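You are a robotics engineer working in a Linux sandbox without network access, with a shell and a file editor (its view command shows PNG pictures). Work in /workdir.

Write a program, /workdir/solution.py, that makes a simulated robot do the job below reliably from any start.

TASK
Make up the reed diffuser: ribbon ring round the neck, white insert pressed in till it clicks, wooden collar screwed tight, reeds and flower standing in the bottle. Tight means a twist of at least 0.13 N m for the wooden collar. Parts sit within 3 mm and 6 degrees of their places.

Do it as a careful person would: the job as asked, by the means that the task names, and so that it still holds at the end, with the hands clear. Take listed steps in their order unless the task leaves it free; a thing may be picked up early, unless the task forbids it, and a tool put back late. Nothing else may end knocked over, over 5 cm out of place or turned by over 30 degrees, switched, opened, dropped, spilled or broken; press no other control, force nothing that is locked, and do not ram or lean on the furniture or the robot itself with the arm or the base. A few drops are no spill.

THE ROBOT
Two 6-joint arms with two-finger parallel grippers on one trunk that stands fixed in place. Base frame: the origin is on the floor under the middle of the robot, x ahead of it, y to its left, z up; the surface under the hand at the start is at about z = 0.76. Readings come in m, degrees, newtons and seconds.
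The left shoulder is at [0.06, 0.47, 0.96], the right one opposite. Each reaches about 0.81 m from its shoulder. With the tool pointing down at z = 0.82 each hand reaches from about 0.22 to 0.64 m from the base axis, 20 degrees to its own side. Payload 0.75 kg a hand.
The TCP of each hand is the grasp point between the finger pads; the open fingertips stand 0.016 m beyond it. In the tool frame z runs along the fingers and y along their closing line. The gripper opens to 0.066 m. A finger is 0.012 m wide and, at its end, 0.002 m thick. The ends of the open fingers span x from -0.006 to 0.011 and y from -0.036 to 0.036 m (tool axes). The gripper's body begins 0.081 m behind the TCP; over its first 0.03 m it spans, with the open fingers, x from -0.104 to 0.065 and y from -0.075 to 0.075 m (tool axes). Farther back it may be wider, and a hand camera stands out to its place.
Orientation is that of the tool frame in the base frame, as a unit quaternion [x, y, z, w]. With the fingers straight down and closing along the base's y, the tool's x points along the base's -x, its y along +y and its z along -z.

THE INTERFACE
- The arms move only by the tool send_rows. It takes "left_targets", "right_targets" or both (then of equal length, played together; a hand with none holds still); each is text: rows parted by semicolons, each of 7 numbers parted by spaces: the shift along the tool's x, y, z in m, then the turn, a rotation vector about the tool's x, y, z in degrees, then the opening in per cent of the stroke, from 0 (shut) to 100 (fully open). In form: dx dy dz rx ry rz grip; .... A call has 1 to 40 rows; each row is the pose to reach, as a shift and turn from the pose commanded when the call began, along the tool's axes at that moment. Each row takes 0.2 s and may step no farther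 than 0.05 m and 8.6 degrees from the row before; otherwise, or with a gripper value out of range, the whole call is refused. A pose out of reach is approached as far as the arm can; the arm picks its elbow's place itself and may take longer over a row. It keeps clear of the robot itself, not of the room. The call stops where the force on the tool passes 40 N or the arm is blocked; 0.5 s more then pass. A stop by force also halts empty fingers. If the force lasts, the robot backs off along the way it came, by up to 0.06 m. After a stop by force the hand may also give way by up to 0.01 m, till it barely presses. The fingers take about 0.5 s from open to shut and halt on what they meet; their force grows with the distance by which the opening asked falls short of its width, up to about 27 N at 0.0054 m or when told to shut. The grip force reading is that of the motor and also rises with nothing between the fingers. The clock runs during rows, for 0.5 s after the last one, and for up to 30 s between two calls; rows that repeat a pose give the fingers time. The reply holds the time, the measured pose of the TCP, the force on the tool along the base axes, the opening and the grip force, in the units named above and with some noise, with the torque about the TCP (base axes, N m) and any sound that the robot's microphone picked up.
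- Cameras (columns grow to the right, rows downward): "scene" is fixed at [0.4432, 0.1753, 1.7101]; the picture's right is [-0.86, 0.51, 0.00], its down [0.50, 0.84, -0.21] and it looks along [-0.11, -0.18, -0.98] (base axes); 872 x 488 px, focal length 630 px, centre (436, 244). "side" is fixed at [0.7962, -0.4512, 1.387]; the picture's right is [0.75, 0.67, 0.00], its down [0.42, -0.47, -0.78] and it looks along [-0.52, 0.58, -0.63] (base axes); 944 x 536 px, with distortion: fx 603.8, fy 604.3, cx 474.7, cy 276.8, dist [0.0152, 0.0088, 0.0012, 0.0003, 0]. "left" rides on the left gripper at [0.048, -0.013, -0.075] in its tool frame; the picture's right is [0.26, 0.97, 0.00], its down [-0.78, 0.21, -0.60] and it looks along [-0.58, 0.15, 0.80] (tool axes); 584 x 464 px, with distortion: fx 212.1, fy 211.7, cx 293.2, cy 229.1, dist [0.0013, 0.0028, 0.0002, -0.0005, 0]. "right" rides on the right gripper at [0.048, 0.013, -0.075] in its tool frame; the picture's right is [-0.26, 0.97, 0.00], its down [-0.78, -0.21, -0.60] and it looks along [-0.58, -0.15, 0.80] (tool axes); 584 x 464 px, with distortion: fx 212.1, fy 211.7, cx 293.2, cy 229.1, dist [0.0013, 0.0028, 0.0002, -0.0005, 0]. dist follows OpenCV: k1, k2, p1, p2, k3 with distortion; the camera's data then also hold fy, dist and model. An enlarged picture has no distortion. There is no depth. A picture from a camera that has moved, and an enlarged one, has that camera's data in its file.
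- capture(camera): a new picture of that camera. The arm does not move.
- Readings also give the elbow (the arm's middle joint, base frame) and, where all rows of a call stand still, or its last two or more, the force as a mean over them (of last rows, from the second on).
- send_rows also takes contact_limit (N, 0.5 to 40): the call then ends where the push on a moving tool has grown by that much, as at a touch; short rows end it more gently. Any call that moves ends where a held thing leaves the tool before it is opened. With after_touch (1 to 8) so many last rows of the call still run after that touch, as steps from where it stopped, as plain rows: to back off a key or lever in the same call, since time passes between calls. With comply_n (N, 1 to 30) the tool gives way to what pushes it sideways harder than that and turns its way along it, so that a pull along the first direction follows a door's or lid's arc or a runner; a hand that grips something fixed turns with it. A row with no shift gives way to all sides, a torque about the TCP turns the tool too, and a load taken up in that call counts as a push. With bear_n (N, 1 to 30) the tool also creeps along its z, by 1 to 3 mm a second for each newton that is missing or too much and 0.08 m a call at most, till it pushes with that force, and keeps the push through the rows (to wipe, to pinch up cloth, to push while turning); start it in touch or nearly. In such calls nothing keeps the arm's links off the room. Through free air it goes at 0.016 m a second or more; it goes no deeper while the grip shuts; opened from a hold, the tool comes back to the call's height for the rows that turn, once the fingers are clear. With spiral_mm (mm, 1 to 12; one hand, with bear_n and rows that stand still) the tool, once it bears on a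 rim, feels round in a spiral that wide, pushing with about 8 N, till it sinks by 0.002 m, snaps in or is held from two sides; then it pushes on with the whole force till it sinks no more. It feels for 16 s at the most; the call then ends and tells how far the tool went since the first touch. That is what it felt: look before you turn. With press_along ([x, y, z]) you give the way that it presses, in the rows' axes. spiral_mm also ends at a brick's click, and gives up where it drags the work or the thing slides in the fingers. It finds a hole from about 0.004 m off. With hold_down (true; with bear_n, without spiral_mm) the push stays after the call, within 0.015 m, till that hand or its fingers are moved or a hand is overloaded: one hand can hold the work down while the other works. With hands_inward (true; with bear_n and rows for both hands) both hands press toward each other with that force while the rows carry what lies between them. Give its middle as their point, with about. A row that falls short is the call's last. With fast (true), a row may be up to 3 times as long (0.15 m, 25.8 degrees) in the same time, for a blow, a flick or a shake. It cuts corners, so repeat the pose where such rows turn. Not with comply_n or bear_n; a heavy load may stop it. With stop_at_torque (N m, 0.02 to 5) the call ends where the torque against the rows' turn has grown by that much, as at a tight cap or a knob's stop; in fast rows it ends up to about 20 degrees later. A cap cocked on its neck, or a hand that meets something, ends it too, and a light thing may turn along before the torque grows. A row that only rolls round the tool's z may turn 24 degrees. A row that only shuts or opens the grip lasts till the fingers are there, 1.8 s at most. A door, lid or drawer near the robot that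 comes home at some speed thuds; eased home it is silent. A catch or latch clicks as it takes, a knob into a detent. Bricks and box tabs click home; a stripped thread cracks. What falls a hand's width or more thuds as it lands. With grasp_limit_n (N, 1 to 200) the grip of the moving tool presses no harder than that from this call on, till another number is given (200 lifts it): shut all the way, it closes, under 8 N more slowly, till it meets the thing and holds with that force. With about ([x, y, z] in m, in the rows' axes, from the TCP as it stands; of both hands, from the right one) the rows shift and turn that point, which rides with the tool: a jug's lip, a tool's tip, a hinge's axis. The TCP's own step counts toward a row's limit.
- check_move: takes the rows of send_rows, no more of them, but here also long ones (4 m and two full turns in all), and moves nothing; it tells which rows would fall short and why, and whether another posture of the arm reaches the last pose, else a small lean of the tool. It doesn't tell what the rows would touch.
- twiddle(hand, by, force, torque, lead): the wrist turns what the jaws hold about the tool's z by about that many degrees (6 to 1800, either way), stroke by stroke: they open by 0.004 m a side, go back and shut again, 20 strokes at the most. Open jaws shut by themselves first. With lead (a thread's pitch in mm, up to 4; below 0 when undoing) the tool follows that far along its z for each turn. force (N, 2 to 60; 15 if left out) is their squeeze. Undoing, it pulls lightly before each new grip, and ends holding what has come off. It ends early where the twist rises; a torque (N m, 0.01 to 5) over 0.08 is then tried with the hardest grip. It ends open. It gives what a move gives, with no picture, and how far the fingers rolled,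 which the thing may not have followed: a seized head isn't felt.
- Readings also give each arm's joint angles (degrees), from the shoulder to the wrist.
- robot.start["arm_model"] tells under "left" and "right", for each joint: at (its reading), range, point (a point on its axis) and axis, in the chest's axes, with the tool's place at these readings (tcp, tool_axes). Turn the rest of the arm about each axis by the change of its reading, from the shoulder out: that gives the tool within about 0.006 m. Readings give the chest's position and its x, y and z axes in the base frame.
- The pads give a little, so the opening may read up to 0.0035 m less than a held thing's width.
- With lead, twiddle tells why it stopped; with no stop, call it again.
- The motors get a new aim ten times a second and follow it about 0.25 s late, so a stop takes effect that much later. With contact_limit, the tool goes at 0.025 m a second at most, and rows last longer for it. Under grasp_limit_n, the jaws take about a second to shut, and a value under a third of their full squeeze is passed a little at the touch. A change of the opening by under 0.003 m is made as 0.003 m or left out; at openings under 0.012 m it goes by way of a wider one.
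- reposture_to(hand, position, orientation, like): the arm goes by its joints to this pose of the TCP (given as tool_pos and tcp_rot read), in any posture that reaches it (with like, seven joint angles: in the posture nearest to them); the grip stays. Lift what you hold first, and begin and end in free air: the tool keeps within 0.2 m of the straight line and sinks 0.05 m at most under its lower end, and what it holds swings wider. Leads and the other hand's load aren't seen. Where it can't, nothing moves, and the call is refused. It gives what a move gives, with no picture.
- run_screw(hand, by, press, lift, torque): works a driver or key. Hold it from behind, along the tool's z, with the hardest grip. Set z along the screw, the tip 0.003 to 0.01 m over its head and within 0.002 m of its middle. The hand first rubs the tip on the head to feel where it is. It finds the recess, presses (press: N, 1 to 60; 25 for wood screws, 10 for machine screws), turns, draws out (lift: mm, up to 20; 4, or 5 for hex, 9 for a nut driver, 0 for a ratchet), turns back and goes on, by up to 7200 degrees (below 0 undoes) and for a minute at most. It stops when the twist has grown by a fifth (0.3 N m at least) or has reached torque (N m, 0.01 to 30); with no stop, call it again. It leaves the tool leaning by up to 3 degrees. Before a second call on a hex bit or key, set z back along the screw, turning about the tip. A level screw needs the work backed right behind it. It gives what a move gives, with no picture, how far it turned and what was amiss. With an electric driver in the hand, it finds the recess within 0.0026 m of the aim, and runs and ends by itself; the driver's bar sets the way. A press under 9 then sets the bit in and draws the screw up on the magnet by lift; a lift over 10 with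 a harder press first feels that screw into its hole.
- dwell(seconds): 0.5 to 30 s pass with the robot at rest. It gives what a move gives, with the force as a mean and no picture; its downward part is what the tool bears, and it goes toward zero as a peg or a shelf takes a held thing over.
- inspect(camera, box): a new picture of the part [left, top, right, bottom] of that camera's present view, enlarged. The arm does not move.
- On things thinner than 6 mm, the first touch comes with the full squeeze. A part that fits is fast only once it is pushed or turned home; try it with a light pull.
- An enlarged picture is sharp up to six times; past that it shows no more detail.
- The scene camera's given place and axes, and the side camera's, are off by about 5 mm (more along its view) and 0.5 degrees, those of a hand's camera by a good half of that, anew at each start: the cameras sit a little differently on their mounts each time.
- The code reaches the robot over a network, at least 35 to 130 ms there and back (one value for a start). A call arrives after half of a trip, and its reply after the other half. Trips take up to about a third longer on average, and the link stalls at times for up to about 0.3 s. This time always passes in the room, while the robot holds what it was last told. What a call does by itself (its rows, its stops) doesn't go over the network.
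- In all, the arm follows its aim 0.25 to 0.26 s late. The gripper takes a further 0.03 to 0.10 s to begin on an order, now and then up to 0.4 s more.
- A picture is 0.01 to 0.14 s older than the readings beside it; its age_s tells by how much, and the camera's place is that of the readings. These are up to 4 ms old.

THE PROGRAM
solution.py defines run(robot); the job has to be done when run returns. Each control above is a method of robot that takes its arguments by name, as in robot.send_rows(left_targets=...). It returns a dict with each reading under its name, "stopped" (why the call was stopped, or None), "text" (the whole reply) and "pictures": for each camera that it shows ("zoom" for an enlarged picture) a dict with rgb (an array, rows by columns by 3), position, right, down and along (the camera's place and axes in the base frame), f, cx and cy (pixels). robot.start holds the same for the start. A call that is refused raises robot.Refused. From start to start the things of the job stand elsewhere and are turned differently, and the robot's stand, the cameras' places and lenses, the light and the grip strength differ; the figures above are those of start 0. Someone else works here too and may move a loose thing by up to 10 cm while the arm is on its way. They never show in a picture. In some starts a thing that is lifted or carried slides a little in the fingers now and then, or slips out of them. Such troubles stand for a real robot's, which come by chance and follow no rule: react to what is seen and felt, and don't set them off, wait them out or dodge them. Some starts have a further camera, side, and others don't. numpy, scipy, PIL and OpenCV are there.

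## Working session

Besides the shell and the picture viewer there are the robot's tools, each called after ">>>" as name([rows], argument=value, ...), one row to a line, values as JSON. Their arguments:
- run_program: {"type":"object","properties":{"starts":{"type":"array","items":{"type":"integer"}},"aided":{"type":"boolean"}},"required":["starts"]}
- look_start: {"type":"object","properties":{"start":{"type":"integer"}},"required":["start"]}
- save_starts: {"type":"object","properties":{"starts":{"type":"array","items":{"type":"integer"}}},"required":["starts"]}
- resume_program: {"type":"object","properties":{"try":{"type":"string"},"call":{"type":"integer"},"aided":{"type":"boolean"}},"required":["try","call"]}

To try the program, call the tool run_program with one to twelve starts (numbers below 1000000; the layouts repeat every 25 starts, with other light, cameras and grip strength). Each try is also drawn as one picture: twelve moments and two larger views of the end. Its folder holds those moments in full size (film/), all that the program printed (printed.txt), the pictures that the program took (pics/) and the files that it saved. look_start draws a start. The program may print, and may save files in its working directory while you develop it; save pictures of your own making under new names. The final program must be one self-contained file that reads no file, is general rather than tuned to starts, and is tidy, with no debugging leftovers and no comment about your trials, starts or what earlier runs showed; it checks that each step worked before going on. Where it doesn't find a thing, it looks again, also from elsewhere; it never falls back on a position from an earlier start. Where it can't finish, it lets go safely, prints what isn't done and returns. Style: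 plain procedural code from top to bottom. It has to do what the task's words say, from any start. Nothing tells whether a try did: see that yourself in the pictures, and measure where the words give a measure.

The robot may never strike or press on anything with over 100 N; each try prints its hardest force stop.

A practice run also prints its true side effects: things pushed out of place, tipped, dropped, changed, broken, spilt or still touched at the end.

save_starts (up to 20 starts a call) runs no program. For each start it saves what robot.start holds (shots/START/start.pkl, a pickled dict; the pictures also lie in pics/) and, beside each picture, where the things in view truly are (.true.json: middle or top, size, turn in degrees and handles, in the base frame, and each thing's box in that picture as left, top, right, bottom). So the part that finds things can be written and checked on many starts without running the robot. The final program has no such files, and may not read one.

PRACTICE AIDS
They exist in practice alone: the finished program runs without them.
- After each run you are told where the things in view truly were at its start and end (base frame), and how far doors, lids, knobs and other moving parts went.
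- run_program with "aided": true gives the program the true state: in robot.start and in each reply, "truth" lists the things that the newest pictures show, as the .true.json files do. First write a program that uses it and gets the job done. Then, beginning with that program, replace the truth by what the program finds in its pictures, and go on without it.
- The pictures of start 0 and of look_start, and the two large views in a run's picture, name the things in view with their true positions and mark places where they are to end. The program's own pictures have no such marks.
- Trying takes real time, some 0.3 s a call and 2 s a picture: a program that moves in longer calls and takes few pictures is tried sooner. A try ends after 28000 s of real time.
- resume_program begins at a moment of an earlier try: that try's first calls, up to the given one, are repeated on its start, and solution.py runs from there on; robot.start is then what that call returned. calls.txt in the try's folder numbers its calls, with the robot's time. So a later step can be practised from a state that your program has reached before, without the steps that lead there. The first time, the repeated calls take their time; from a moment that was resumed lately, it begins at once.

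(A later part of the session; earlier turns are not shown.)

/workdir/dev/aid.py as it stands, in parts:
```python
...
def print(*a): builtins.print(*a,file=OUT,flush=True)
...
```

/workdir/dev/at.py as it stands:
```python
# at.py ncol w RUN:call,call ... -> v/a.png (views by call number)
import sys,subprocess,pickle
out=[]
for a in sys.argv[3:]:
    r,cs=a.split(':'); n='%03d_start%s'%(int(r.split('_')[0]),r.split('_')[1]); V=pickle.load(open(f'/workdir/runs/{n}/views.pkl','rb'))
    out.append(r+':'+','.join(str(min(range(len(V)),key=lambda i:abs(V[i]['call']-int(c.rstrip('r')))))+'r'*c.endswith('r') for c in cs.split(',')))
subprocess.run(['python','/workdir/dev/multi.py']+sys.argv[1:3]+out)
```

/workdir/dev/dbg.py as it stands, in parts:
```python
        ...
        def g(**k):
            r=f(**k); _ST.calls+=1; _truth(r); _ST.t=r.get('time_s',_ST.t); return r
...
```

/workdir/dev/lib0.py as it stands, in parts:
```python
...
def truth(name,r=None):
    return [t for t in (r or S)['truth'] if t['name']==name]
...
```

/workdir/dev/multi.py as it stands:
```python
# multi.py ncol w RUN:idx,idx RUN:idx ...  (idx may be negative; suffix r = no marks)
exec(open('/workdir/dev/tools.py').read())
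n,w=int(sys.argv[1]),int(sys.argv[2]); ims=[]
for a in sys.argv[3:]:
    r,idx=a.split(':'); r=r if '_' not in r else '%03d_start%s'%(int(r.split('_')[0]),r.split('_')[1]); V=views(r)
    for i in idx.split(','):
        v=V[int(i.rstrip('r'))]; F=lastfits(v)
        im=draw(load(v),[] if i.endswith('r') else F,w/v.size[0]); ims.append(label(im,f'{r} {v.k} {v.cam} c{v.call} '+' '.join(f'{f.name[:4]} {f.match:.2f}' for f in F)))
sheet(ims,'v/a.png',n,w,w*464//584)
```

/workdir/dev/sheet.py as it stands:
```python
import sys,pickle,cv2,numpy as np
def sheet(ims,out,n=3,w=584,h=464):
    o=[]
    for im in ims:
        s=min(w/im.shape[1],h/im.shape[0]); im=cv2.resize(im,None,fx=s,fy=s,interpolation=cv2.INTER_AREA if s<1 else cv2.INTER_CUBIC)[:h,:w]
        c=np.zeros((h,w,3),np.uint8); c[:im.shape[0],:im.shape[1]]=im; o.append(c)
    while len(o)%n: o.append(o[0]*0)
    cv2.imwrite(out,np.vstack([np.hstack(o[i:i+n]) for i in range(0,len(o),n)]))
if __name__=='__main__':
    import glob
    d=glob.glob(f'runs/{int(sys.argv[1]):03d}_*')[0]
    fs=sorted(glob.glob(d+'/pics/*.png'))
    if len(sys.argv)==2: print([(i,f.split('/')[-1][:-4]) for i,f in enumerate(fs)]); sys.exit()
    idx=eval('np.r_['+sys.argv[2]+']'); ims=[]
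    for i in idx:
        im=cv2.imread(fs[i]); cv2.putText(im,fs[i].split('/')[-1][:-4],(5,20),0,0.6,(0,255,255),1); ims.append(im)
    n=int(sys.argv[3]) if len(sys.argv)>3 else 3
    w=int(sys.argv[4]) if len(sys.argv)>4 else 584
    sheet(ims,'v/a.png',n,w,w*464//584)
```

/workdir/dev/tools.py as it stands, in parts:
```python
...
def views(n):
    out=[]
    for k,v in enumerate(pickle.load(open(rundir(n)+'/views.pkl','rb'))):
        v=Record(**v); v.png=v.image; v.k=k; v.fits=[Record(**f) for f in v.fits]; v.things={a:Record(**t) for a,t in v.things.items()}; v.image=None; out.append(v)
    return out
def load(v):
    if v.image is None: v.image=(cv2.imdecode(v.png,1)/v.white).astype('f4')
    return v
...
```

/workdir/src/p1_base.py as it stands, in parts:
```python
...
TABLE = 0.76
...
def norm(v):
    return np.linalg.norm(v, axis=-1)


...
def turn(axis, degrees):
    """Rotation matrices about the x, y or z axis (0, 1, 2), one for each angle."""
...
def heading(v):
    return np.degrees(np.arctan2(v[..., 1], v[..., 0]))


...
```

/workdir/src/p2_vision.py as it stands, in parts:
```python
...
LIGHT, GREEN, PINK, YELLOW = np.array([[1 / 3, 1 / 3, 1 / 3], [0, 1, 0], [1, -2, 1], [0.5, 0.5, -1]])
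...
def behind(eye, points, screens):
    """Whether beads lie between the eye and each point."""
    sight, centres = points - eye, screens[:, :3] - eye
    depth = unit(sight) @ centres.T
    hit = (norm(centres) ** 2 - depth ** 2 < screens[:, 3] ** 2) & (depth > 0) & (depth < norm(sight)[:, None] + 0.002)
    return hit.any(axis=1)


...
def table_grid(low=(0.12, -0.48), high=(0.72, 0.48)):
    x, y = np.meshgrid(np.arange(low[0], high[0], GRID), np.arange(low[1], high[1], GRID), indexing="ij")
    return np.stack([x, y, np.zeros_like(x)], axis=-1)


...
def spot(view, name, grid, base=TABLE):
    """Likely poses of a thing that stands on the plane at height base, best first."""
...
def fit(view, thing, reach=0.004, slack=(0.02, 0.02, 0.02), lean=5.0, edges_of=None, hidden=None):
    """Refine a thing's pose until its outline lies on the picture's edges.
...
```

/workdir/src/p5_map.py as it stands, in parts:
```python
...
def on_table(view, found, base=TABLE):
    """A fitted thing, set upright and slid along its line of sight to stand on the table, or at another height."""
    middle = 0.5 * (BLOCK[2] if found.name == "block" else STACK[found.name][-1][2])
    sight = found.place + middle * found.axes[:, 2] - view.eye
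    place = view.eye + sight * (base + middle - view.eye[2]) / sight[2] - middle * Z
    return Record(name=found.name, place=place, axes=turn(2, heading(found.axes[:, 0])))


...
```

View /workdir/v/a.png

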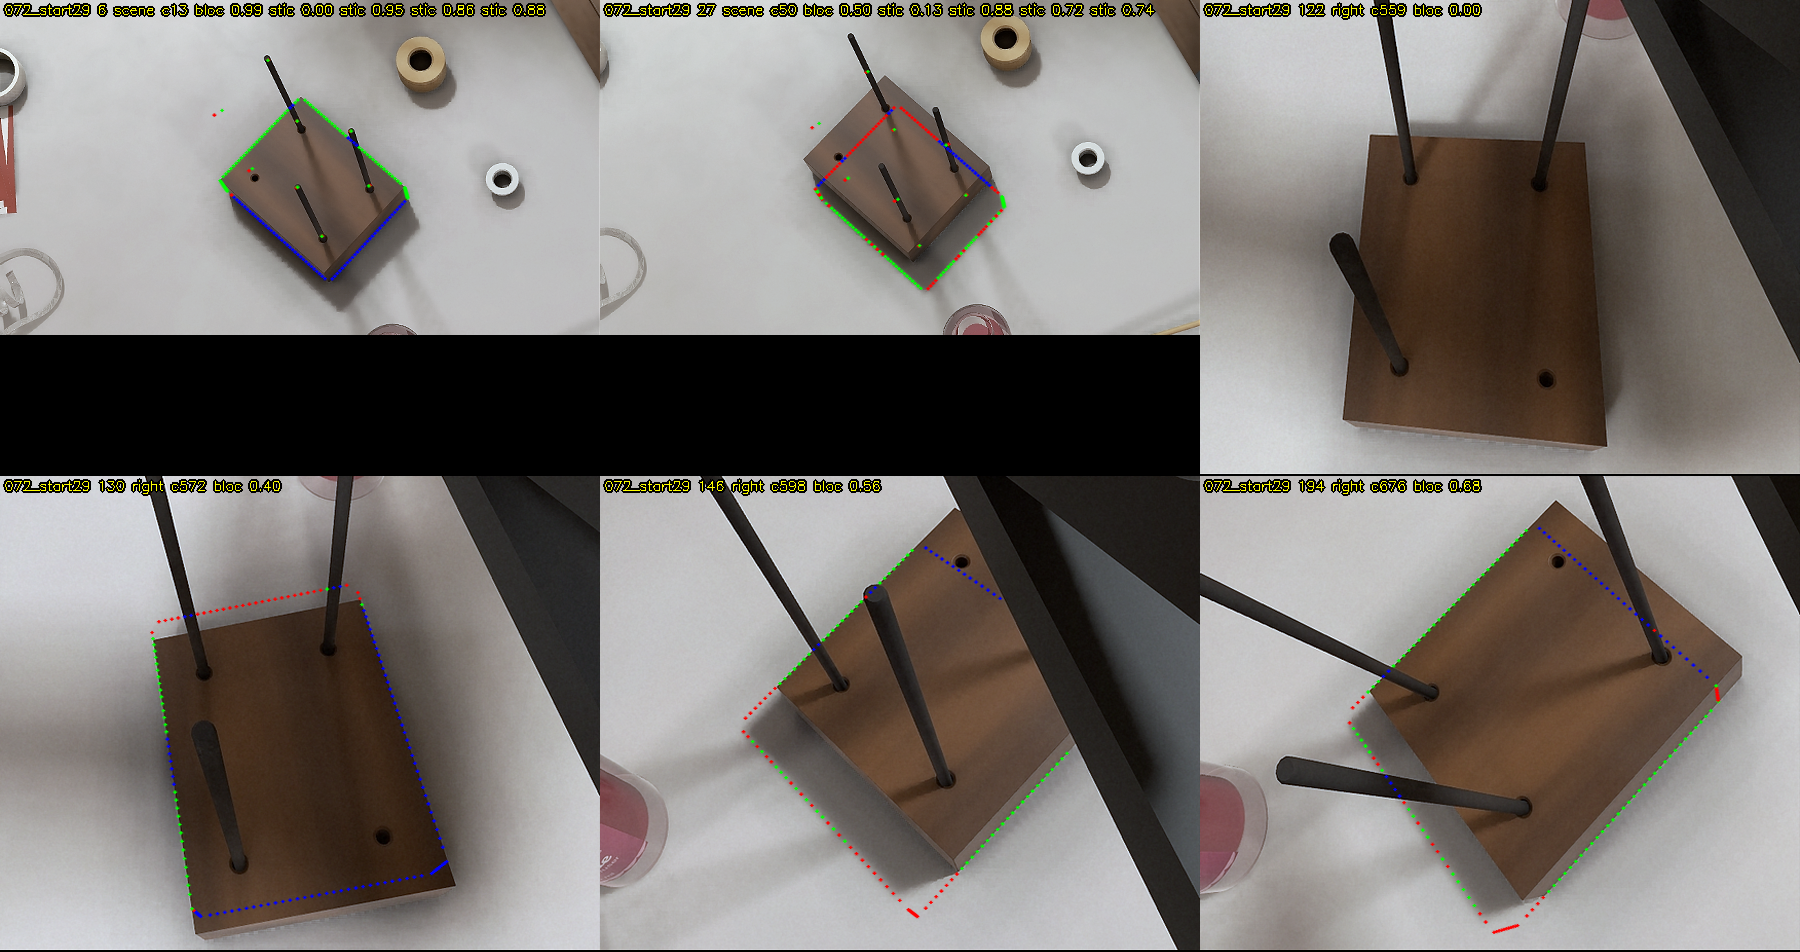

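```bash
cd /workdir && cat src/p2_*.py; cat dev/tools.py
```

```text
# ---------------------------------------------------------------- pictures

# Colour channels, on pictures scaled so that the cloth is (1, 1, 1).
LIGHT, GREEN, PINK, YELLOW = np.array([[1 / 3, 1 / 3, 1 / 3], [0, 1, 0], [1, -2, 1], [0.5, 0.5, -1]])


def make_view(picture, eye, axes, white=None):
    """A distortion-free picture, balanced on the cloth, with the camera's place and axes."""
    rgb = picture["rgb"].astype(np.float32)
    focal = np.array([picture["f"], picture.get("fy", picture["f"])])
    centre = np.array([picture["cx"], picture["cy"]]) - 0.5
    if "dist" in picture:
        matrix = np.array([[focal[0], 0, centre[0]], [0, focal[1], centre[1]], [0, 0, 1]])
        rgb = cv2.undistort(rgb, matrix, np.asarray(picture["dist"], float))
    if white is None:
        pixels = rgb[::3, ::3].reshape(-1, 3)
        blue = pixels[:, 2]
        white = np.median(pixels[blue >= 0.7 * np.percentile(blue, 95)], axis=0)
    return Record(image=rgb / white.astype(np.float32), white=white, eye=eye, axes=axes,
                  focal=focal, centre=centre, size=np.array(rgb.shape[1::-1]))


def project(view, points):
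    local = (points - view.eye) @ view.axes
    return local[..., :2] / np.maximum(local[..., 2:], 1e-4) * view.focal + view.centre


def ray(view, pixels):
    flat = (pixels - view.centre) / view.focal
    return unit(np.concatenate([flat, np.ones_like(flat[..., :1])], axis=-1) @ view.axes.T)


def in_view(view, pixels, border=2):
    return np.all((pixels >= border) & (pixels <= view.size - 1 - border), axis=-1)


def behind(eye, points, screens):
    """Whether beads lie between the eye and each point."""
    sight, centres = points - eye, screens[:, :3] - eye
    depth = unit(sight) @ centres.T
    hit = (norm(centres) ** 2 - depth ** 2 < screens[:, 3] ** 2) & (depth > 0) & (depth < norm(sight)[:, None] + 0.002)
    return hit.any(axis=1)


def sample(image, pixels, outside=0.0):
    """Picture values at an array of pixels of any shape."""
    shape = pixels.shape[:-1]
    grid = np.clip(pixels, -1e4, 1e4).astype(np.float32).reshape(shape[0], -1, 2)
    values = cv2.remap(image, grid, None, cv2.INTER_LINEAR, borderValue=(outside,) * 3)
    return values.reshape(shape + image.shape[2:])


def ramp(value, low, high):
    return np.clip((value - low) / (high - low), 0, 1).astype(np.float32)


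def colour_masks(image):
    """How much each pixel looks like each material, from 0 to 1."""
    log = np.log(np.maximum(image, 0) + 0.03)
    red, yellow = log[..., 0] - log[..., 1], log[..., 1] - log[..., 2]
    light = image.mean(axis=-1)
    lit = ramp(light, 0.10, 0.16)
    return Record(
        light=light,
        ribbon=ramp(red - yellow, 1.0, 1.5) * lit,
        liquid=ramp(red - yellow, 0.25, 0.4) * ramp(red - yellow, 1.5, 1.1) * ramp(yellow, 0.12, 0.04) * lit,
        pine=ramp(yellow, 0.10, 0.2) * ramp(light, 0.42, 0.55) * ramp(red - yellow, 0.1, 0.0),
        tan=ramp(yellow, 0.07, 0.16) * ramp(light, 0.42, 0.55) * ramp(red - yellow, 0.15, 0.05),
        cream=ramp(yellow, 0.02, 0.05) * ramp(yellow, 0.2, 0.14) * ramp(light, 0.6, 0.8),
        walnut=ramp(red + yellow, 0.15, 0.3) * ramp(yellow, -0.02, 0.06) * ramp(light, 0.62, 0.5),
        cloth=ramp(np.hypot(red, yellow), 0.2, 0.12) * ramp(light, 0.4, 0.55),
        dark=ramp(light, 0.65, 0.4))


# ---------------------------------------------------------------- finding things roughly

GRID = 0.0015


def table_grid(low=(0.12, -0.48), high=(0.72, 0.48)):
    x, y = np.meshgrid(np.arange(low[0], high[0], GRID), np.arange(low[1], high[1], GRID), indexing="ij")
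    return np.stack([x, y, np.zeros_like(x)], axis=-1)


def level_masks(view, grid, z):
    """The colour masks of a view, laid out on the level plane at height z."""
    return colour_masks(sample(view.image, project(view, grid + z * Z), outside=0.0))


def kernel_points(reach):
    steps = np.arange(-round(reach / GRID), round(reach / GRID) + 1) * GRID
    return np.stack(np.meshgrid(steps, steps, indexing="ij"), axis=-1)


def mean_under(mask, kernel):
    kernel = kernel.astype(np.float32)
    return cv2.filter2D(mask, -1, kernel / kernel.sum(), borderType=cv2.BORDER_CONSTANT)


def band(mask, inner, outer):
    """Mean of a mask over the annulus round each place."""
    radius = norm(kernel_points(outer))
    return mean_under(mask, (radius >= inner) & (radius <= outer))


def peaks(score, least, count):
    """Indices of the best separate maxima of a score map."""
    score, found = score.copy(), []
    while len(found) < count and score.max() > least:
        i, j = np.unravel_index(np.argmax(score), score.shape)
        found.append((i, j))
        score[max(i - 12, 0):i + 13, max(j - 12, 0):j + 13] = -1
    return found


def spot(view, name, grid, base=TABLE):
    """Likely poses of a thing that stands on the plane at height base, best first."""
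    yaw = np.zeros(grid.shape[:2])
    if name == "ring":
        m = level_masks(view, grid, base + 0.005).ribbon
        score = band(m, 0.015, 0.0195) - band(m, 0, 0.008) - band(m, 0.028, 0.034)
    elif name == "insert":
        m = level_masks(view, grid, base + 0.013)
        rim = np.maximum(band(m.light, 0.008, 0.012), 0.1)
        score = band(m.cloth, 0.008, 0.012) ** 2 * band(m.cloth, 0.017, 0.024) \
            * ramp(band(m.light, 0, 0.005) / rim, 0.9, 0.45) * ramp(band(m.light, 0.017, 0.024) / rim, 1.35, 1.05)
    elif name == "collar":
        m = level_masks(view, grid, base + 0.024)
        score = band(m.pine, 0.011, 0.018) * band(m.dark, 0, 0.007) - band(m.pine, 0.032, 0.038)
    elif name == "bottle":
        masks = [level_masks(view, grid, base + z).liquid for z in (0.02, 0.04, 0.06)]
        score = np.mean([band(m, 0, 0.018) - band(m, 0.034, 0.044) for m in masks], axis=0)
    else:
        m = level_masks(view, grid, base + 0.8 * BLOCK[2])
        yaws, scores = np.arange(0, 180, 7.5), []
        for a in yaws:
            beyond = np.max(np.abs(kernel_points(0.095) @ turn(2, a)[:2, :2]) - BLOCK[:2] / 2, axis=-1)
            scores.append(mean_under(m.walnut, beyond < 0) * mean_under(m.cloth, (beyond > 0.004) & (beyond < 0.016)))
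        score, yaw = np.max(scores, axis=0), yaws[np.argmax(scores, axis=0)]
    return [Record(name=name, place=grid[k] + base * Z, axes=turn(2, yaw[k]), score=float(score[k]))
            for k in peaks(score, 0.2, 3)]


# ---------------------------------------------------------------- fitting outlines

def crosses(eye, points, cylinders, reach):
    """Whether the sight lines to the points, up to reach times as far, pass through a cylinder."""
    d = points - eye
    a, b = np.maximum(np.sum(d[:, :2] ** 2, axis=1), 1e-12), d[:, :2] @ eye[:2]
    dz = np.where(np.abs(d[:, 2]) < 1e-9, 1e-9, d[:, 2])
    hit = np.zeros(len(points), bool)
    for radius, bottom, top in cylinders:
        root = b * b - a * (eye[:2] @ eye[:2] - (radius - 3e-5) ** 2)
        half = np.sqrt(np.maximum(root, 0))
        t0, t1 = (bottom + 3e-5 - eye[2]) / dz, (top - 3e-5 - eye[2]) / dz
        enter = np.maximum((-b - half) / a, np.minimum(t0, t1))
        leave = np.minimum(np.minimum((half - b) / a, np.maximum(t0, t1)), reach)
        hit |= (root > 0) & (enter < leave) & (leave > 0)
    return hit


def contour(points, tangents, inward, channel, least, full, either=False):
    """Edge points that are higher in a colour channel on their inward side (or on either), by least to full."""
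    rows = np.ones((len(points), 1))
    return np.hstack([points, rows * tangents, rows * inward, rows * channel, rows * least, rows * full, rows * either])


def round_edge(points, sign, *colour):
    out = unit(points * [1, 1, 0])
    return contour(points, np.cross(Z, out), -sign * out, *colour)


def silhouette(eye, cylinders, *colour):
    """The outline of a stack of cylinders against what lies behind it."""
    parts = []
    for radius, bottom, top in cylinders:
        for z in (bottom, top):
            rim = circle(radius, z, 96)
            rim = rim[~crosses(eye, rim, cylinders, np.inf)]
            parts.append(round_edge(rim, 1, *colour))
        if norm(eye[:2]) > radius * 1.02:
            spread = np.degrees(np.arccos(radius / norm(eye[:2])))
            for side in (-1, 1):
                out = turn(2, heading(eye) + side * spread)[:, 0]
                count = max(int((top - bottom) / 0.002), 3)
                edge = line(radius * out + bottom * Z, radius * out + top * Z, count)[1:-1]
                parts.append(contour(edge[~crosses(eye, edge, cylinders, np.inf)], Z, -out, *colour))
    return np.vstack(parts)


def near_side(eye, rim, least=0.0):
    return rim[unit(rim[:, :2]) @ unit(eye[:2]) > least]


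def through(eye, rim, z, radius):
    """The points of a rim whose sight lines pass inside the circle of that radius at height z."""
    t = (z - eye[2]) / (rim[:, 2:] - eye[2])
    return rim[norm((eye + t * (rim - eye))[:, :2]) < radius]


def outline(name, eye):
    """The edges of a thing that show from an eye, both in the thing's own frame."""
    if name == "block":
        return block_outline(eye)
    stack, top = STACK[name], STACK[name][-1][2]
    if name == "bottle":
        edges = silhouette(eye, stack, -GREEN, 0.025, 0.10)
        return edges[(edges[:, 2] < SHOULDER + 1e-4) | (edges[:, 2] > MOUTH - 1e-4)]
    hole = HOLE[name]
    if name == "ring":
        upper, lower = circle(hole, top - 0.001), circle(hole, 0.001)
        inner = np.vstack([through(eye, upper, 0.001, hole), through(eye, lower, top - 0.001, hole)])
        return np.vstack([silhouette(eye, stack, PINK, 0.08, 0.14), round_edge(inner, -1, PINK, 0.08, 0.14)])
    if name == "collar":
        mouth = circle(hole, top - 0.0015)
        mouth = through(eye, mouth, top, hole + 0.0015)
        return np.vstack([silhouette(eye, stack, YELLOW, 0.04, 0.2), round_edge(mouth, -1, LIGHT, 0.1, 0.6, True)])
    mouth = near_side(eye, through(eye, circle(hole, top - 0.001), top, hole + 0.001), -0.2)
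    return np.vstack([round_edge(circle(0.0128, top, 96), 1, LIGHT, 0.03, 0.6), round_edge(mouth, -1, LIGHT, 0.1, 0.8)])


def shaded_outline(name, eye):
    """The edges of the white insert in the shade of a hand, where it may be lighter or darker than what is behind."""
    colour, hole = (GREEN, 0.04, 0.25, True), HOLE[name]
    upper, lower = circle(hole, 0.0117, 96), circle(hole, 0.0, 96)
    inner = np.vstack([through(eye, upper, 0.0, hole), through(eye, lower, 0.0117, hole)])
    return np.vstack([silhouette(eye, STACK[name], *colour), round_edge(inner, -1, *colour)])


def rim_outline(name, eye):
    """The bottle's body and the whole rim of its mouth, which shows from close by."""
    body = outline(name, eye)
    return np.vstack([body[body[:, 2] < SHOULDER + 1e-4], round_edge(circle(0.0128, MOUTH, 120), 1, GREEN, 0.03, 0.15, True)])


def block_outline(eye):
    half, middle, parts = BLOCK / 2, BLOCK[2] / 2 * Z, []
    for k in range(3):
        i, j = (k + 1) % 3, (k + 2) % 3
        for si in (-1, 1):
            for sj in (-1, 1):
                offset = si * half[i] * np.eye(3)[i] + sj * half[j] * np.eye(3)[j]
                facing = (eye - middle - offset)[[i, j]] * [si, sj] > 0
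                if facing[0] != facing[1]:
                    extent = 0.92 * half[k] * np.eye(3)[k]
                    edge = line(middle + offset - extent, middle + offset + extent, int(BLOCK[k] / 0.003))
                    parts.append(contour(edge, np.eye(3)[k], -unit(offset), -LIGHT, 0.12, 1.0))
    return np.vstack(parts)


def find_edges(view, points, tangents, inward, colours, reach, coarse):
    """Look across each contour point for its edge: normals, offsets in pixels, and which were found."""
    pixels = project(view, points)
    tangent = unit(project(view, points + 1e-4 * tangents) - pixels)
    normal = tangent[:, ::-1] * [1, -1]
    normal *= np.sign(np.sum(normal * (project(view, points + 1e-4 * inward) - pixels), axis=1))[:, None]
    steps = np.arange(-reach - 4, reach + 4.01, 0.5)
    strip = pixels[:, None, None] + steps[:, None, None] * normal[:, None, None] \
        + np.array([-1.0, 0, 1])[:, None] * tangent[:, None, None]
    rgb = sample(view.image, strip).mean(axis=2)
    value = np.einsum("nsc,nc->ns", rgb, colours[:, :3])
    least, full, either = colours[:, 3], colours[:, 4:5], colours[:, 5:] > 0
    if coarse:
        value = np.where(either, value, np.minimum(value, value.min(axis=1, keepdims=True) + 1.5 * full))
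    slope = gaussian_filter1d(value, 1.8, axis=1, order=1) * 6
    slope = np.where(either, np.abs(slope), slope)
    crest = (slope >= np.roll(slope, 1, axis=1)) & (slope >= np.roll(slope, -1, axis=1)) & (np.abs(steps) <= reach)
    merit = crest * np.minimum(slope, full) * np.exp(-0.5 * (steps / reach) ** 2)
    best, rows = np.clip(np.argmax(merit, axis=1), 7, len(steps) - 8), np.arange(len(points))
    a, b, c = slope[rows, best - 1], slope[rows, best], slope[rows, best + 1]
    offset = steps[best] + 0.25 * np.clip((c - a) / np.maximum(2 * b - a - c, 1e-9), -1, 1)
    light = rgb.mean(axis=2)
    black = (light < 0.33) & (np.ptp(rgb, axis=2) < 0.08)
    brighter = colours[:, :3].sum(axis=1)
    hidden = np.where(brighter < -0.5, light[rows, best - 7] < 0.45,
                      black[rows, best - 7] & (brighter < 0.5) | black[rows, best + 7] & (colours[:, 0] > 0))
    usable = in_view(view, pixels, 5) & ~hidden
    return normal, offset, usable & crest[rows, best] & (b > 0.6 * least), usable


def fit(view, thing, reach=0.004, slack=(0.02, 0.02, 0.02), lean=5.0, edges_of=None, hidden=None):
    """Refine a thing's pose until its outline lies on the picture's edges.

    The pose may move by about slack and lean. The result tells which share of the visible
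    outline was matched, and how sharply the picture fixes the pose.
    """
    place, axes = thing.place.copy(), thing.axes.copy()
    prior = np.diag(1 / np.r_[slack, np.radians([lean, lean, 10.0 if thing.name == "block" else 0.01])] ** 2)
    result = Record(**{**vars(thing), "match": 0.0, "count": 0})
    for share in (1, 1, 0.6, 0.35, 0.2, 0, 0):
        edges = (edges_of or outline)(thing.name, (view.eye - place) @ axes)
        points = place + edges[:, :3] @ axes.T
        if hidden is not None:
            keep = ~hidden(points)
            edges, points = edges[keep], points[keep]
        if len(points) < 12:
            return result
        scale = view.focal[0] / np.median(norm(points - view.eye))
        width = max(round(share * reach * scale), 2)
        normal, offset, found, usable = find_edges(
            view, points, edges[:, 3:6] @ axes.T, edges[:, 6:9] @ axes.T, edges[:, 9:], width, share > 0.3)
        if found.sum() < 12:
            return result
        pixels = project(view, points)
        moves = [np.broadcast_to(e, points.shape) for e in np.eye(3)] + [np.cross(e, points - place) for e in axes.T]
        jacobian = np.stack([np.sum((project(view, points + 1e-5 * m) - pixels) * normal, axis=1) for m in moves], 1) / 1e-5
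        gone = np.r_[place - thing.place, Rotation.from_matrix(thing.axes.T @ axes).as_rotvec()]
        step = np.zeros(6)
        for spread in np.array([1, 0.6, 0.4, 0.25, 0.25]) * max(width, 2.5):
            weight = found / (1 + ((offset - jacobian @ step) / spread) ** 2) ** 2 / max(1.5, width / 2) ** 2
            sharp = jacobian.T @ (weight[:, None] * jacobian)
            step = np.linalg.solve(sharp + prior, jacobian.T @ (weight * offset) - prior @ gone)
        place, axes = place + step[:3], axes @ spin(step[3:])
    good = found & (np.abs(offset - jacobian @ step) < max(1.0, 0.00025 * scale))
    vars(result).update(place=place, axes=axes, match=good.sum() / max(usable.sum(), 0.5 * len(points)),
                        count=int(good.sum()), sharp=sharp)
    result.debug = (pixels, pixels + offset[:, None] * normal, good, usable, edges)  #DBG
    return result

import pickle, json, glob, sys, os
sys.path.insert(0,'/workdir/dev')
from sheet import sheet
for f in sorted(glob.glob('/workdir/src/p*.py')): exec(compile(open(f).read(),f,'exec'))
np.set_printoptions(precision=4,suppress=True,linewidth=200)
NAMES={'ring':'ribbon ring','insert':'neck insert','collar':'wooden collar','bottle':'diffuser bottle','block':'reed block','flower':'wood flower'}
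def rawview(p,white=None): return make_view(p,np.array(p['position']),np.c_[p['right'],p['down'],p['along']],white)
def loadpic(f):
    f=f.replace('.png','')
    p={k:(np.array(v) if isinstance(v,list) else v) for k,v in json.load(open(f+'.json')).items()}; p['rgb']=cv2.imread(f+'.png')[:,:,::-1]; return p
def start_truth(s):
    T={}
    for f in glob.glob(f'/workdir/shots/{s%25}/pics/*.true.json'):
        for t in json.load(open(f))['things']:
            for k,n in NAMES.items():
                if t['name']==n: T[k]=t
    return T
def draw(view,fits,scale=1,crop=False):
    im=np.clip(view.image[:,:,::-1]*190,0,255).astype('u1')
    if crop:
        P=np.vstack([f.debug[0] for f in fits if hasattr(f,'debug')] or [view.size[None]/2]); P=np.clip(P,0,view.size-1)
        c=(P.min(0)+P.max(0))/2; r=max(np.ptp(P,axis=0).max()*0.6,15); scale=crop/2/r; o=c-r
    else: o=np.zeros(2)
    im=cv2.warpAffine(im,np.array([[scale,0,-o[0]*scale],[0,scale,-o[1]*scale]]),(crop,crop) if crop else tuple((view.size*scale).astype(int)),flags=cv2.INTER_CUBIC)
    for f in fits:
        if not hasattr(f,'debug'): continue
        for a,b,g,u in zip(*f.debug[:4]):
            cv2.circle(im,tuple(np.round(np.clip((a-o)*scale,-1e4,1e4)*16).astype(int)),18,(0,255,0) if g else (0,0,255) if u else (255,0,0),-1,cv2.LINE_AA,4)
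    return im
def label(im,t):
    cv2.putText(im,t,(4,14),0,0.45,(0,0,0),3); cv2.putText(im,t,(4,14),0,0.45,(0,255,255),1); return im
def rundir(n): return glob.glob(f'/workdir/runs/{int(n):03d}_*')[0] if '_' not in str(n) else f'/workdir/runs/{n}'
def views(n):
    out=[]
    for k,v in enumerate(pickle.load(open(rundir(n)+'/views.pkl','rb'))):
        v=Record(**v); v.png=v.image; v.k=k; v.fits=[Record(**f) for f in v.fits]; v.things={a:Record(**t) for a,t in v.things.items()}; v.image=None; out.append(v)
    return out
def load(v):
    if v.image is None: v.image=(cv2.imdecode(v.png,1)/v.white).astype('f4')
    return v
def lastfits(v): return list({f.name:f for f in v.fits}.values())
def truth_cell(s):
    st=pickle.load(open(f'/workdir/shots/{s}/start.pkl','rb')); cell=make_cell(Record(start=st)); T=start_truth(s)
    for k,t in T.items():
        c=np.array(t['centre'])
        if k=='flower':
            d=turn(2,t['yaw']-90)@turn(1,t['tilt']-90)@X; cell.things[k]=Record(name=k,place=c-0.118*d,axes=swing(Z,d))
        else: set_thing(cell,Record(name=k,place=np.r_[c[:2],TABLE],axes=turn(2,t['yaw']),full=[0,1,2]))
    for f in glob.glob(f'/workdir/shots/{s}/pics/*.true.json'):
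        for t in json.load(open(f))['things']:
            if t['name'].endswith('gift bow'): cell.things['bag']=Record(name='bag',place=np.array([t['centre'][0]+0.03,t['centre'][1],TABLE]),axes=np.eye(3))
    for a in cell.arms: a.aim=a.joints=rest_posture(a)
    return cell
def dbg_trace(*a): pass
def dbg(*a): pass
```

```bash
cd /workdir && cat > v/t1.py <<'EOF'
exec(open('/workdir/dev/tools.py').read())
dbg=dbg_fit=lambda *a:None
V=views('072_start29')
for v in V:
    if v.call in (8,13,44,49,50,567,568):
        load(v); print(v.call, v.arm, [(f.name,np.round(f.place,3),round(heading(f.axes[:,0])),round(f.match,2),f.count) for f in v.fits if f.name=='block'])
        if v.call in (8,44,13,49): print('   spot',[(np.round(g.place,3),round(heading(g.axes[:,0])),round(g.score,2)) for g in spot(v,'block',table_grid())])
print(V[10].truth.keys(), V[10].truth.get('block'))
EOF
python v/t1.py; python dev/at.py 2 800 72_29:44,49
```

```text
Traceback (most recent call last):
  File "/workdir/v/t1.py", line 6, in <module>
    load(v); print(v.call, v.arm, [(f.name,np.round(f.place,3),round(heading(f.axes[:,0])),round(f.match,2),f.count) for f in v.fits if f.name=='block'])
                           ^^^^^
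AttributeError: 'types.SimpleNamespace' object has no attribute 'arm'
```

View /workdir/v/a.png

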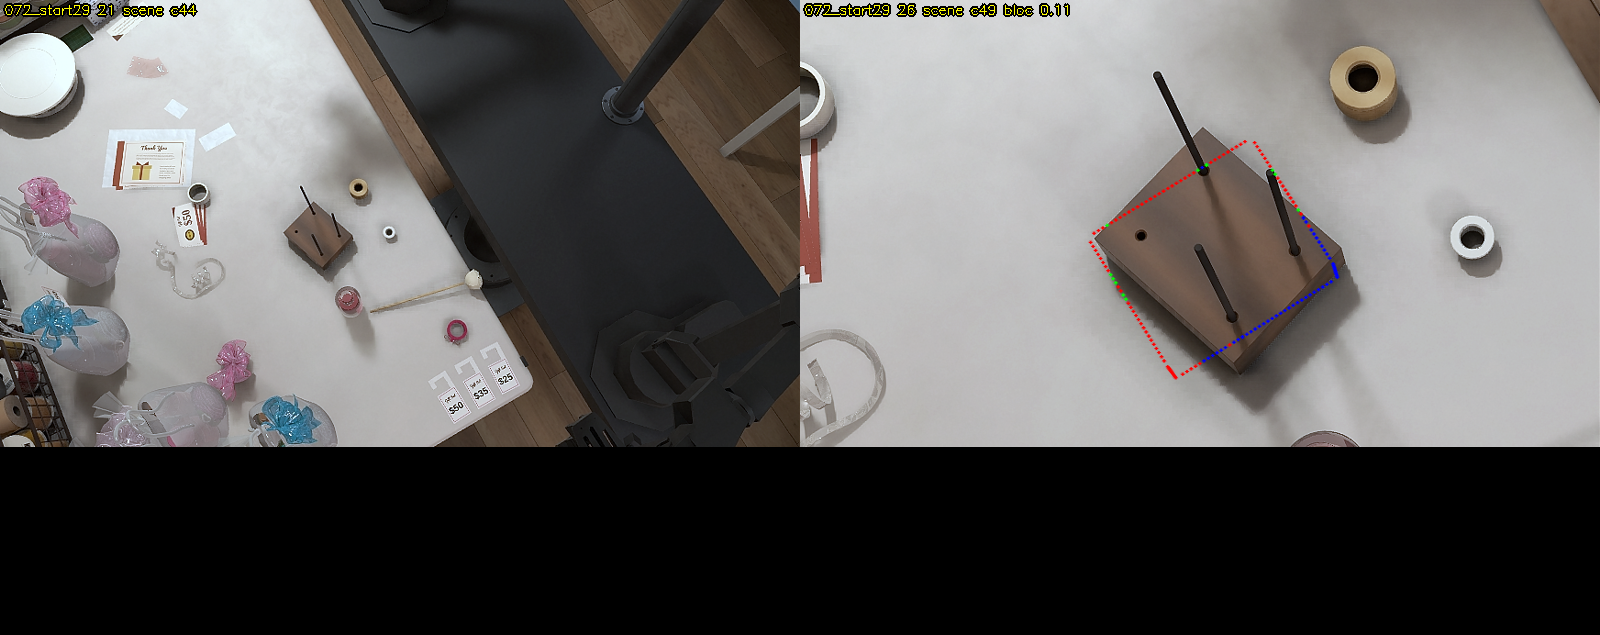

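```bash
cd /workdir && cat > v/t1.py <<'EOF'
exec(open('/workdir/dev/tools.py').read())
dbg=dbg_fit=lambda *a:None
V=views('072_start29')
print(vars(V[10]).keys(), V[10].truth)
for v in V:
    if v.call in (8,13,44,49,50,567,568):
        load(v); print(v.call, [(f.name,np.round(f.place,3),round(heading(f.axes[:,0])),round(f.match,2),f.count) for f in v.fits if f.name=='block'])
        if v.call in (8,44,13,49): print('   spot',[(np.round(g.place,3),round(heading(g.axes[:,0])),round(g.score,2)) for g in spot(v,'block',table_grid())])
EOF
python v/t1.py | cut -c1-900; ls runs | tail -70 | tr '\n' ' '; ls shots | tr '\n' ' '
```

```text
dict_keys(['t', 'call', 'image', 'white', 'eye', 'axes', 'focal', 'centre', 'size', 'screens', 'cam', 'tool', 'opening', 'fits', 'truth', 'reeds', 'things', 'png', 'k']) {'bottle': {'name': 'diffuser bottle', 'centre': [0.489, 0.086, 0.819], 'size': [0.048, 0.048, 0.118], 'yaw': -109.0, 'tilt': 0, 'foot_top_z': [0.76, 0.878]}, 'ring': {'name': 'ribbon ring', 'centre': [0.327, 0.234, 0.764], 'size': [0.04, 0.046, 0.009], 'yaw': 123.0, 'tilt': 0, 'foot_top_z': [0.76, 0.769]}, 'flower': {'name': 'wood flower', 'centre': [0.346, 0.141, 0.771], 'size': [0.04, 0.04, 0.236], 'yaw': -101.0, 'tilt': 86, 'foot_top_z': [0.738, 0.804]}, 'insert': {'name': 'neck insert', 'centre': [0.348, -0.01, 0.766], 'size': [0.026, 0.026, 0.013], 'yaw': -133.0, 'tilt': 0, 'foot_top_z': [0.76, 0.773]}, 'collar': {'name': 'wooden collar', 'centre': [0.359, -0.125, 0.772], 'size': [0.039, 0.039, 0.024], 'yaw': 9.0, 
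8 []
   spot [(array([ 0.48 , -0.067,  0.76 ]), 105, 0.59), (array([ 0.476, -0.048,  0.76 ]), 105, 0.53), (array([ 0.483, -0.087,  0.76 ]), 23, 0.48)]
13 [('block', array([ 0.477, -0.077,  0.749]), 109, np.float64(0.99), 82), ('block', array([ 0.477, -0.077,  0.748]), 109, np.float64(0.99), 82)]
   spot [(array([ 0.482, -0.067,  0.76 ]), 105, 0.6), (array([ 0.477, -0.048,  0.76 ]), 105, 0.53), (array([ 0.483, -0.087,  0.76 ]), 23, 0.49)]
44 []
   spot [(array([ 0.482, -0.069,  0.76 ]), 105, 0.57), (array([ 0.477, -0.049,  0.76 ]), 112, 0.51), (array([ 0.483, -0.088,  0.76 ]), 23, 0.48)]
49 [('block', array([ 0.483, -0.069,  0.769]), 102, np.float64(0.26), 20), ('block', array([ 0.482, -0.067,  0.775]), 102, np.float64(0.27), 21), ('block', array([ 0.484, -0.074,  0.759]), 3, np.float64(0.14), 14), ('block', array([ 0.483, -0.074,  0.759]), 4, np.float64(0.11), 11)]
   spot [(array([ 0.482, -0.07 ,  0.76 ]), 105, 0.58), (array([ 0.477, -0.051,  0.76 ]), 112, 0.53), (array([ 0.483, -0.09 ,  0.76 ]), 23, 0.48)]
50 [('block', array([ 0.48 , -0.051,  0.756]), 109, np.float64(0.5), 63), ('block', array([ 0.48 , -0.051,  0.755]), 109, np.float64(0.5), 64)]
567 [('block', array([ 0.483, -0.067,  0.77 ]), 101, np.float64(0.22), 18), ('block', array([ 0.483, -0.066,  0.775]), 101, np.float64(0.23), 19), ('block', array([ 0.483, -0.074,  0.759]), 4, np.float64(0.1), 10), ('block', array([ 0.483, -0.074,  0.757]), 4, np.float64(0.12), 12)]
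568 [('block', array([ 0.48 , -0.049,  0.762]), 109, np.float64(0.47), 60), ('block', array([ 0.48 , -0.049,  0.761]), 109, np.float64(0.48), 61)]
038_start0 039_start0 040_start0 041_start0 042_start0 043_start0 044_start0 045_start0 046_start0 047_start0 048_start0 049_start0 050_start0 051_start0 052_start0 053_start0 053_start1 053_start2 053_start3 054_start1 054_start2 054_start3 054_start4 055_start10 055_start2 055_start4 055_start7 056_start1 057_start10 057_start2 057_start4 057_start7 058_start0 058_start4 058_start7 058_start8 059_start7 060_start4 061_start4 062_start7 063_start11 063_start12 063_start3 063_start5 063_start6 063_start9 064_start11 065_start11 066_start11 067_start13 067_start14 067_start15 067_start16 067_start8 067_start9 068_start13 069_start13 070_start13 071_start17 071_start18 072_start19 072_start25 072_start26 072_start29 072_start32 072_start33 072_start38 072_start39 072_start41 072_start43 0 1 10 11 12 13 14 15 16 17 18 19 2 3 4 5 6 7 8 9 
```

```bash
cd /workdir && cat > v/t2.py <<'EOF'
exec(open('/workdir/dev/tools.py').read())
S=[]
for d in sorted(glob.glob('/workdir/runs/0[67]*_start*')):
    n=d.split('/')[-1]
    if n[:3] not in ('063','067','072') or not os.path.exists(d+'/views.pkl'): continue
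    seen=0; lastblock=None; per={}
    for v in views(n):
        if v.truth and 'block' in v.truth: lastblock=v.truth['block']
        if any(f.name=='block' for f in v.fits) and lastblock is not None:
            per[v.cam]=per.get(v.cam,0)+1
            if per[v.cam]<=4:
                v.run=n; v.block=lastblock; S.append(v)
print(len(S), sum(v.cam=='scene' for v in S))
pickle.dump([vars(v) for v in S],open('/workdir/v/blockviews.pkl','wb'))
EOF
python v/t2.py
cat > v/t3.py <<'EOF'
exec(open('/workdir/dev/tools.py').read())
dbg=dbg_fit=lambda *a:None
S=[load(Record(**v)) for v in pickle.load(open('/workdir/v/blockviews.pkl','rb'))]
WARM=np.array([1,0,-1.])
old=block_outline
def variant(ch,least,full):
    def f(name,eye):
        e=old(eye); e[:,9:12]=ch; e[:,12]=least; e[:,13]=full; return e
    return f
rng=np.random.default_rng(0)
def go(v,start,edges,reaches):
    f=start
    for r in reaches:
        f=fit(v,f,reach=r,slack=(0.02,0.02,0.01),lean=1.0,edges_of=edges,hidden=lambda p:behind(v.eye,p,v.screens))
    return f
for label_,edges in (('light',variant(-LIGHT,0.12,1.0)),('warm',variant(WARM,0.04,0.2)),('warm2',variant(WARM,0.025,0.1))):
    R={'scene':[], 'hand':[]}
    rng=np.random.default_rng(0)
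    for v in S:
        t=v.block; c=np.r_[t['centre'][:2],TABLE]
        if t['centre'][2]>0.78 or t['tilt']>1: continue
        ref=go(v,Record(name='block',place=c,axes=turn(2,t['yaw'])),variant(-LIGHT,0.12,1.0),(0.008,0.003))
        if ref.match<0.75: continue
        for k in range(3):
            a=rng.uniform(0,360)
            f=go(v,Record(name='block',place=ref.place+0.011*turn(2,a)[:,0],axes=turn(2,t['yaw']+rng.uniform(-7,7))),edges,(0.014,0.004))
            e=norm(on_table(v,f).place-on_table(v,ref).place)*1000
            R['scene' if v.cam=='scene' else 'hand'].append((e,f.match,f.count))
    for k,r in R.items():
        r=np.array(r); ok=r[:,0]<2.5
        print(label_,k,len(r),'ok',ok.mean().round(2),'err',np.percentile(r[ok,0],[50,90]).round(1),'match ok',np.percentile(r[ok,1],[2,10,50]).round(2),'count',np.percentile(r[ok,2],[2,10,50]),'match bad',np.percentile(r[~ok,1],[50,90,100]).round(2) if (~ok).any() else '')
EOF
python v/t3.py
```

```text
153 85
light scene 243 ok 1.0 err [0. 0.] match ok [0.79 0.87 0.98] count [ 61.  82. 111.] match bad 
light hand 183 ok 0.95 err [0. 0.] match ok [0.75 0.81 0.98] count [ 78.  87. 124.] match bad [0.56 0.65 0.92]
warm scene 243 ok 1.0 err [0.  0.2] match ok [0.87 0.94 1.  ] count [102. 120. 143.] match bad 
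warm hand 183 ok 0.98 err [0.  1.2] match ok [0.89 0.94 0.99] count [ 96.  123.  140.5] match bad [0.98 0.98 0.98]
warm2 scene 243 ok 1.0 err [0.  0.7] match ok [0.91 0.95 1.  ] count [102. 120. 143.] match bad 
warm2 hand 183 ok 0.97 err [0.  1.3] match ok [0.91 0.96 1.  ] count [ 97. 124. 142.] match bad [0.98 0.98 0.98]
```

```bash
cd /workdir && cat > v/t4.py <<'EOF'
exec(open('/workdir/v/t3.py').read().split('for label_')[0])
for label_,edges in (('light',variant(-LIGHT,0.12,1.0)),('warm',variant(WARM,0.04,0.2)),('warm3',variant(WARM,0.04,0.4))):
    R={'scene':[], 'hand':[]}
    for v in S:
        t=v.block; c=np.r_[t['centre'][:2],TABLE]
        if t['centre'][2]>0.78 or t['tilt']>1 or v.call<45: continue
        f=Record(name='block',place=c,axes=turn(2,t['yaw']))
        for r in (0.012,0.004): f=fit(v,f,reach=r,slack=(0.01,0.01,0.02),lean=1.0,edges_of=edges,hidden=lambda p:behind(v.eye,p,v.screens))
        R['scene' if v.cam=='scene' else 'hand'].append(((f.place[2]-TABLE)*1000,f.match,f.count))
        if label_=='warm' and (f.match<0.85 or abs(f.place[2]-TABLE)>0.006): print('   ',v.run,v.call,v.cam,round(f.match,2),f.count,np.round((f.place-c)*1000,1))
    for k,r in R.items():
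        r=np.array(r); print(label_,k,len(r),'z',np.percentile(r[:,0],[0,5,50,95,100]).round(1))
EOF
python v/t4.py
```

```text
light scene 62 z [-32.7 -29.2  -0.1   4.    4.6]
light hand 68 z [-10.2  -6.9  -1.   10.7  19.2]
    063_start11 49 scene 0.93 141 [-0.5  0.  -6.6]
    063_start11 231 scene 0.93 140 [-0.6  0.  -6.9]
    063_start6 620 scene 0.9 121 [ 0.7 -2.4 -7.5]
    072_start19 611 scene 0.91 88 [ -0.6   3.6 -15.5]
    072_start29 572 right 0.64 96 [-4.1 -0.7 -6.3]
    072_start39 236 scene 0.97 144 [ 7.3  0.9 -7.3]
    072_start39 484 scene 0.95 125 [ 7.   0.8 -7.3]
warm scene 62 z [-15.5  -7.2  -0.4   2.4   3.9]
warm hand 68 z [-6.3 -3.  -1.   0.2  1.3]
warm3 scene 62 z [-15.5  -7.2  -0.4   2.4   3.9]
warm3 hand 68 z [-6.3 -3.  -1.   0.2  1.3]
```

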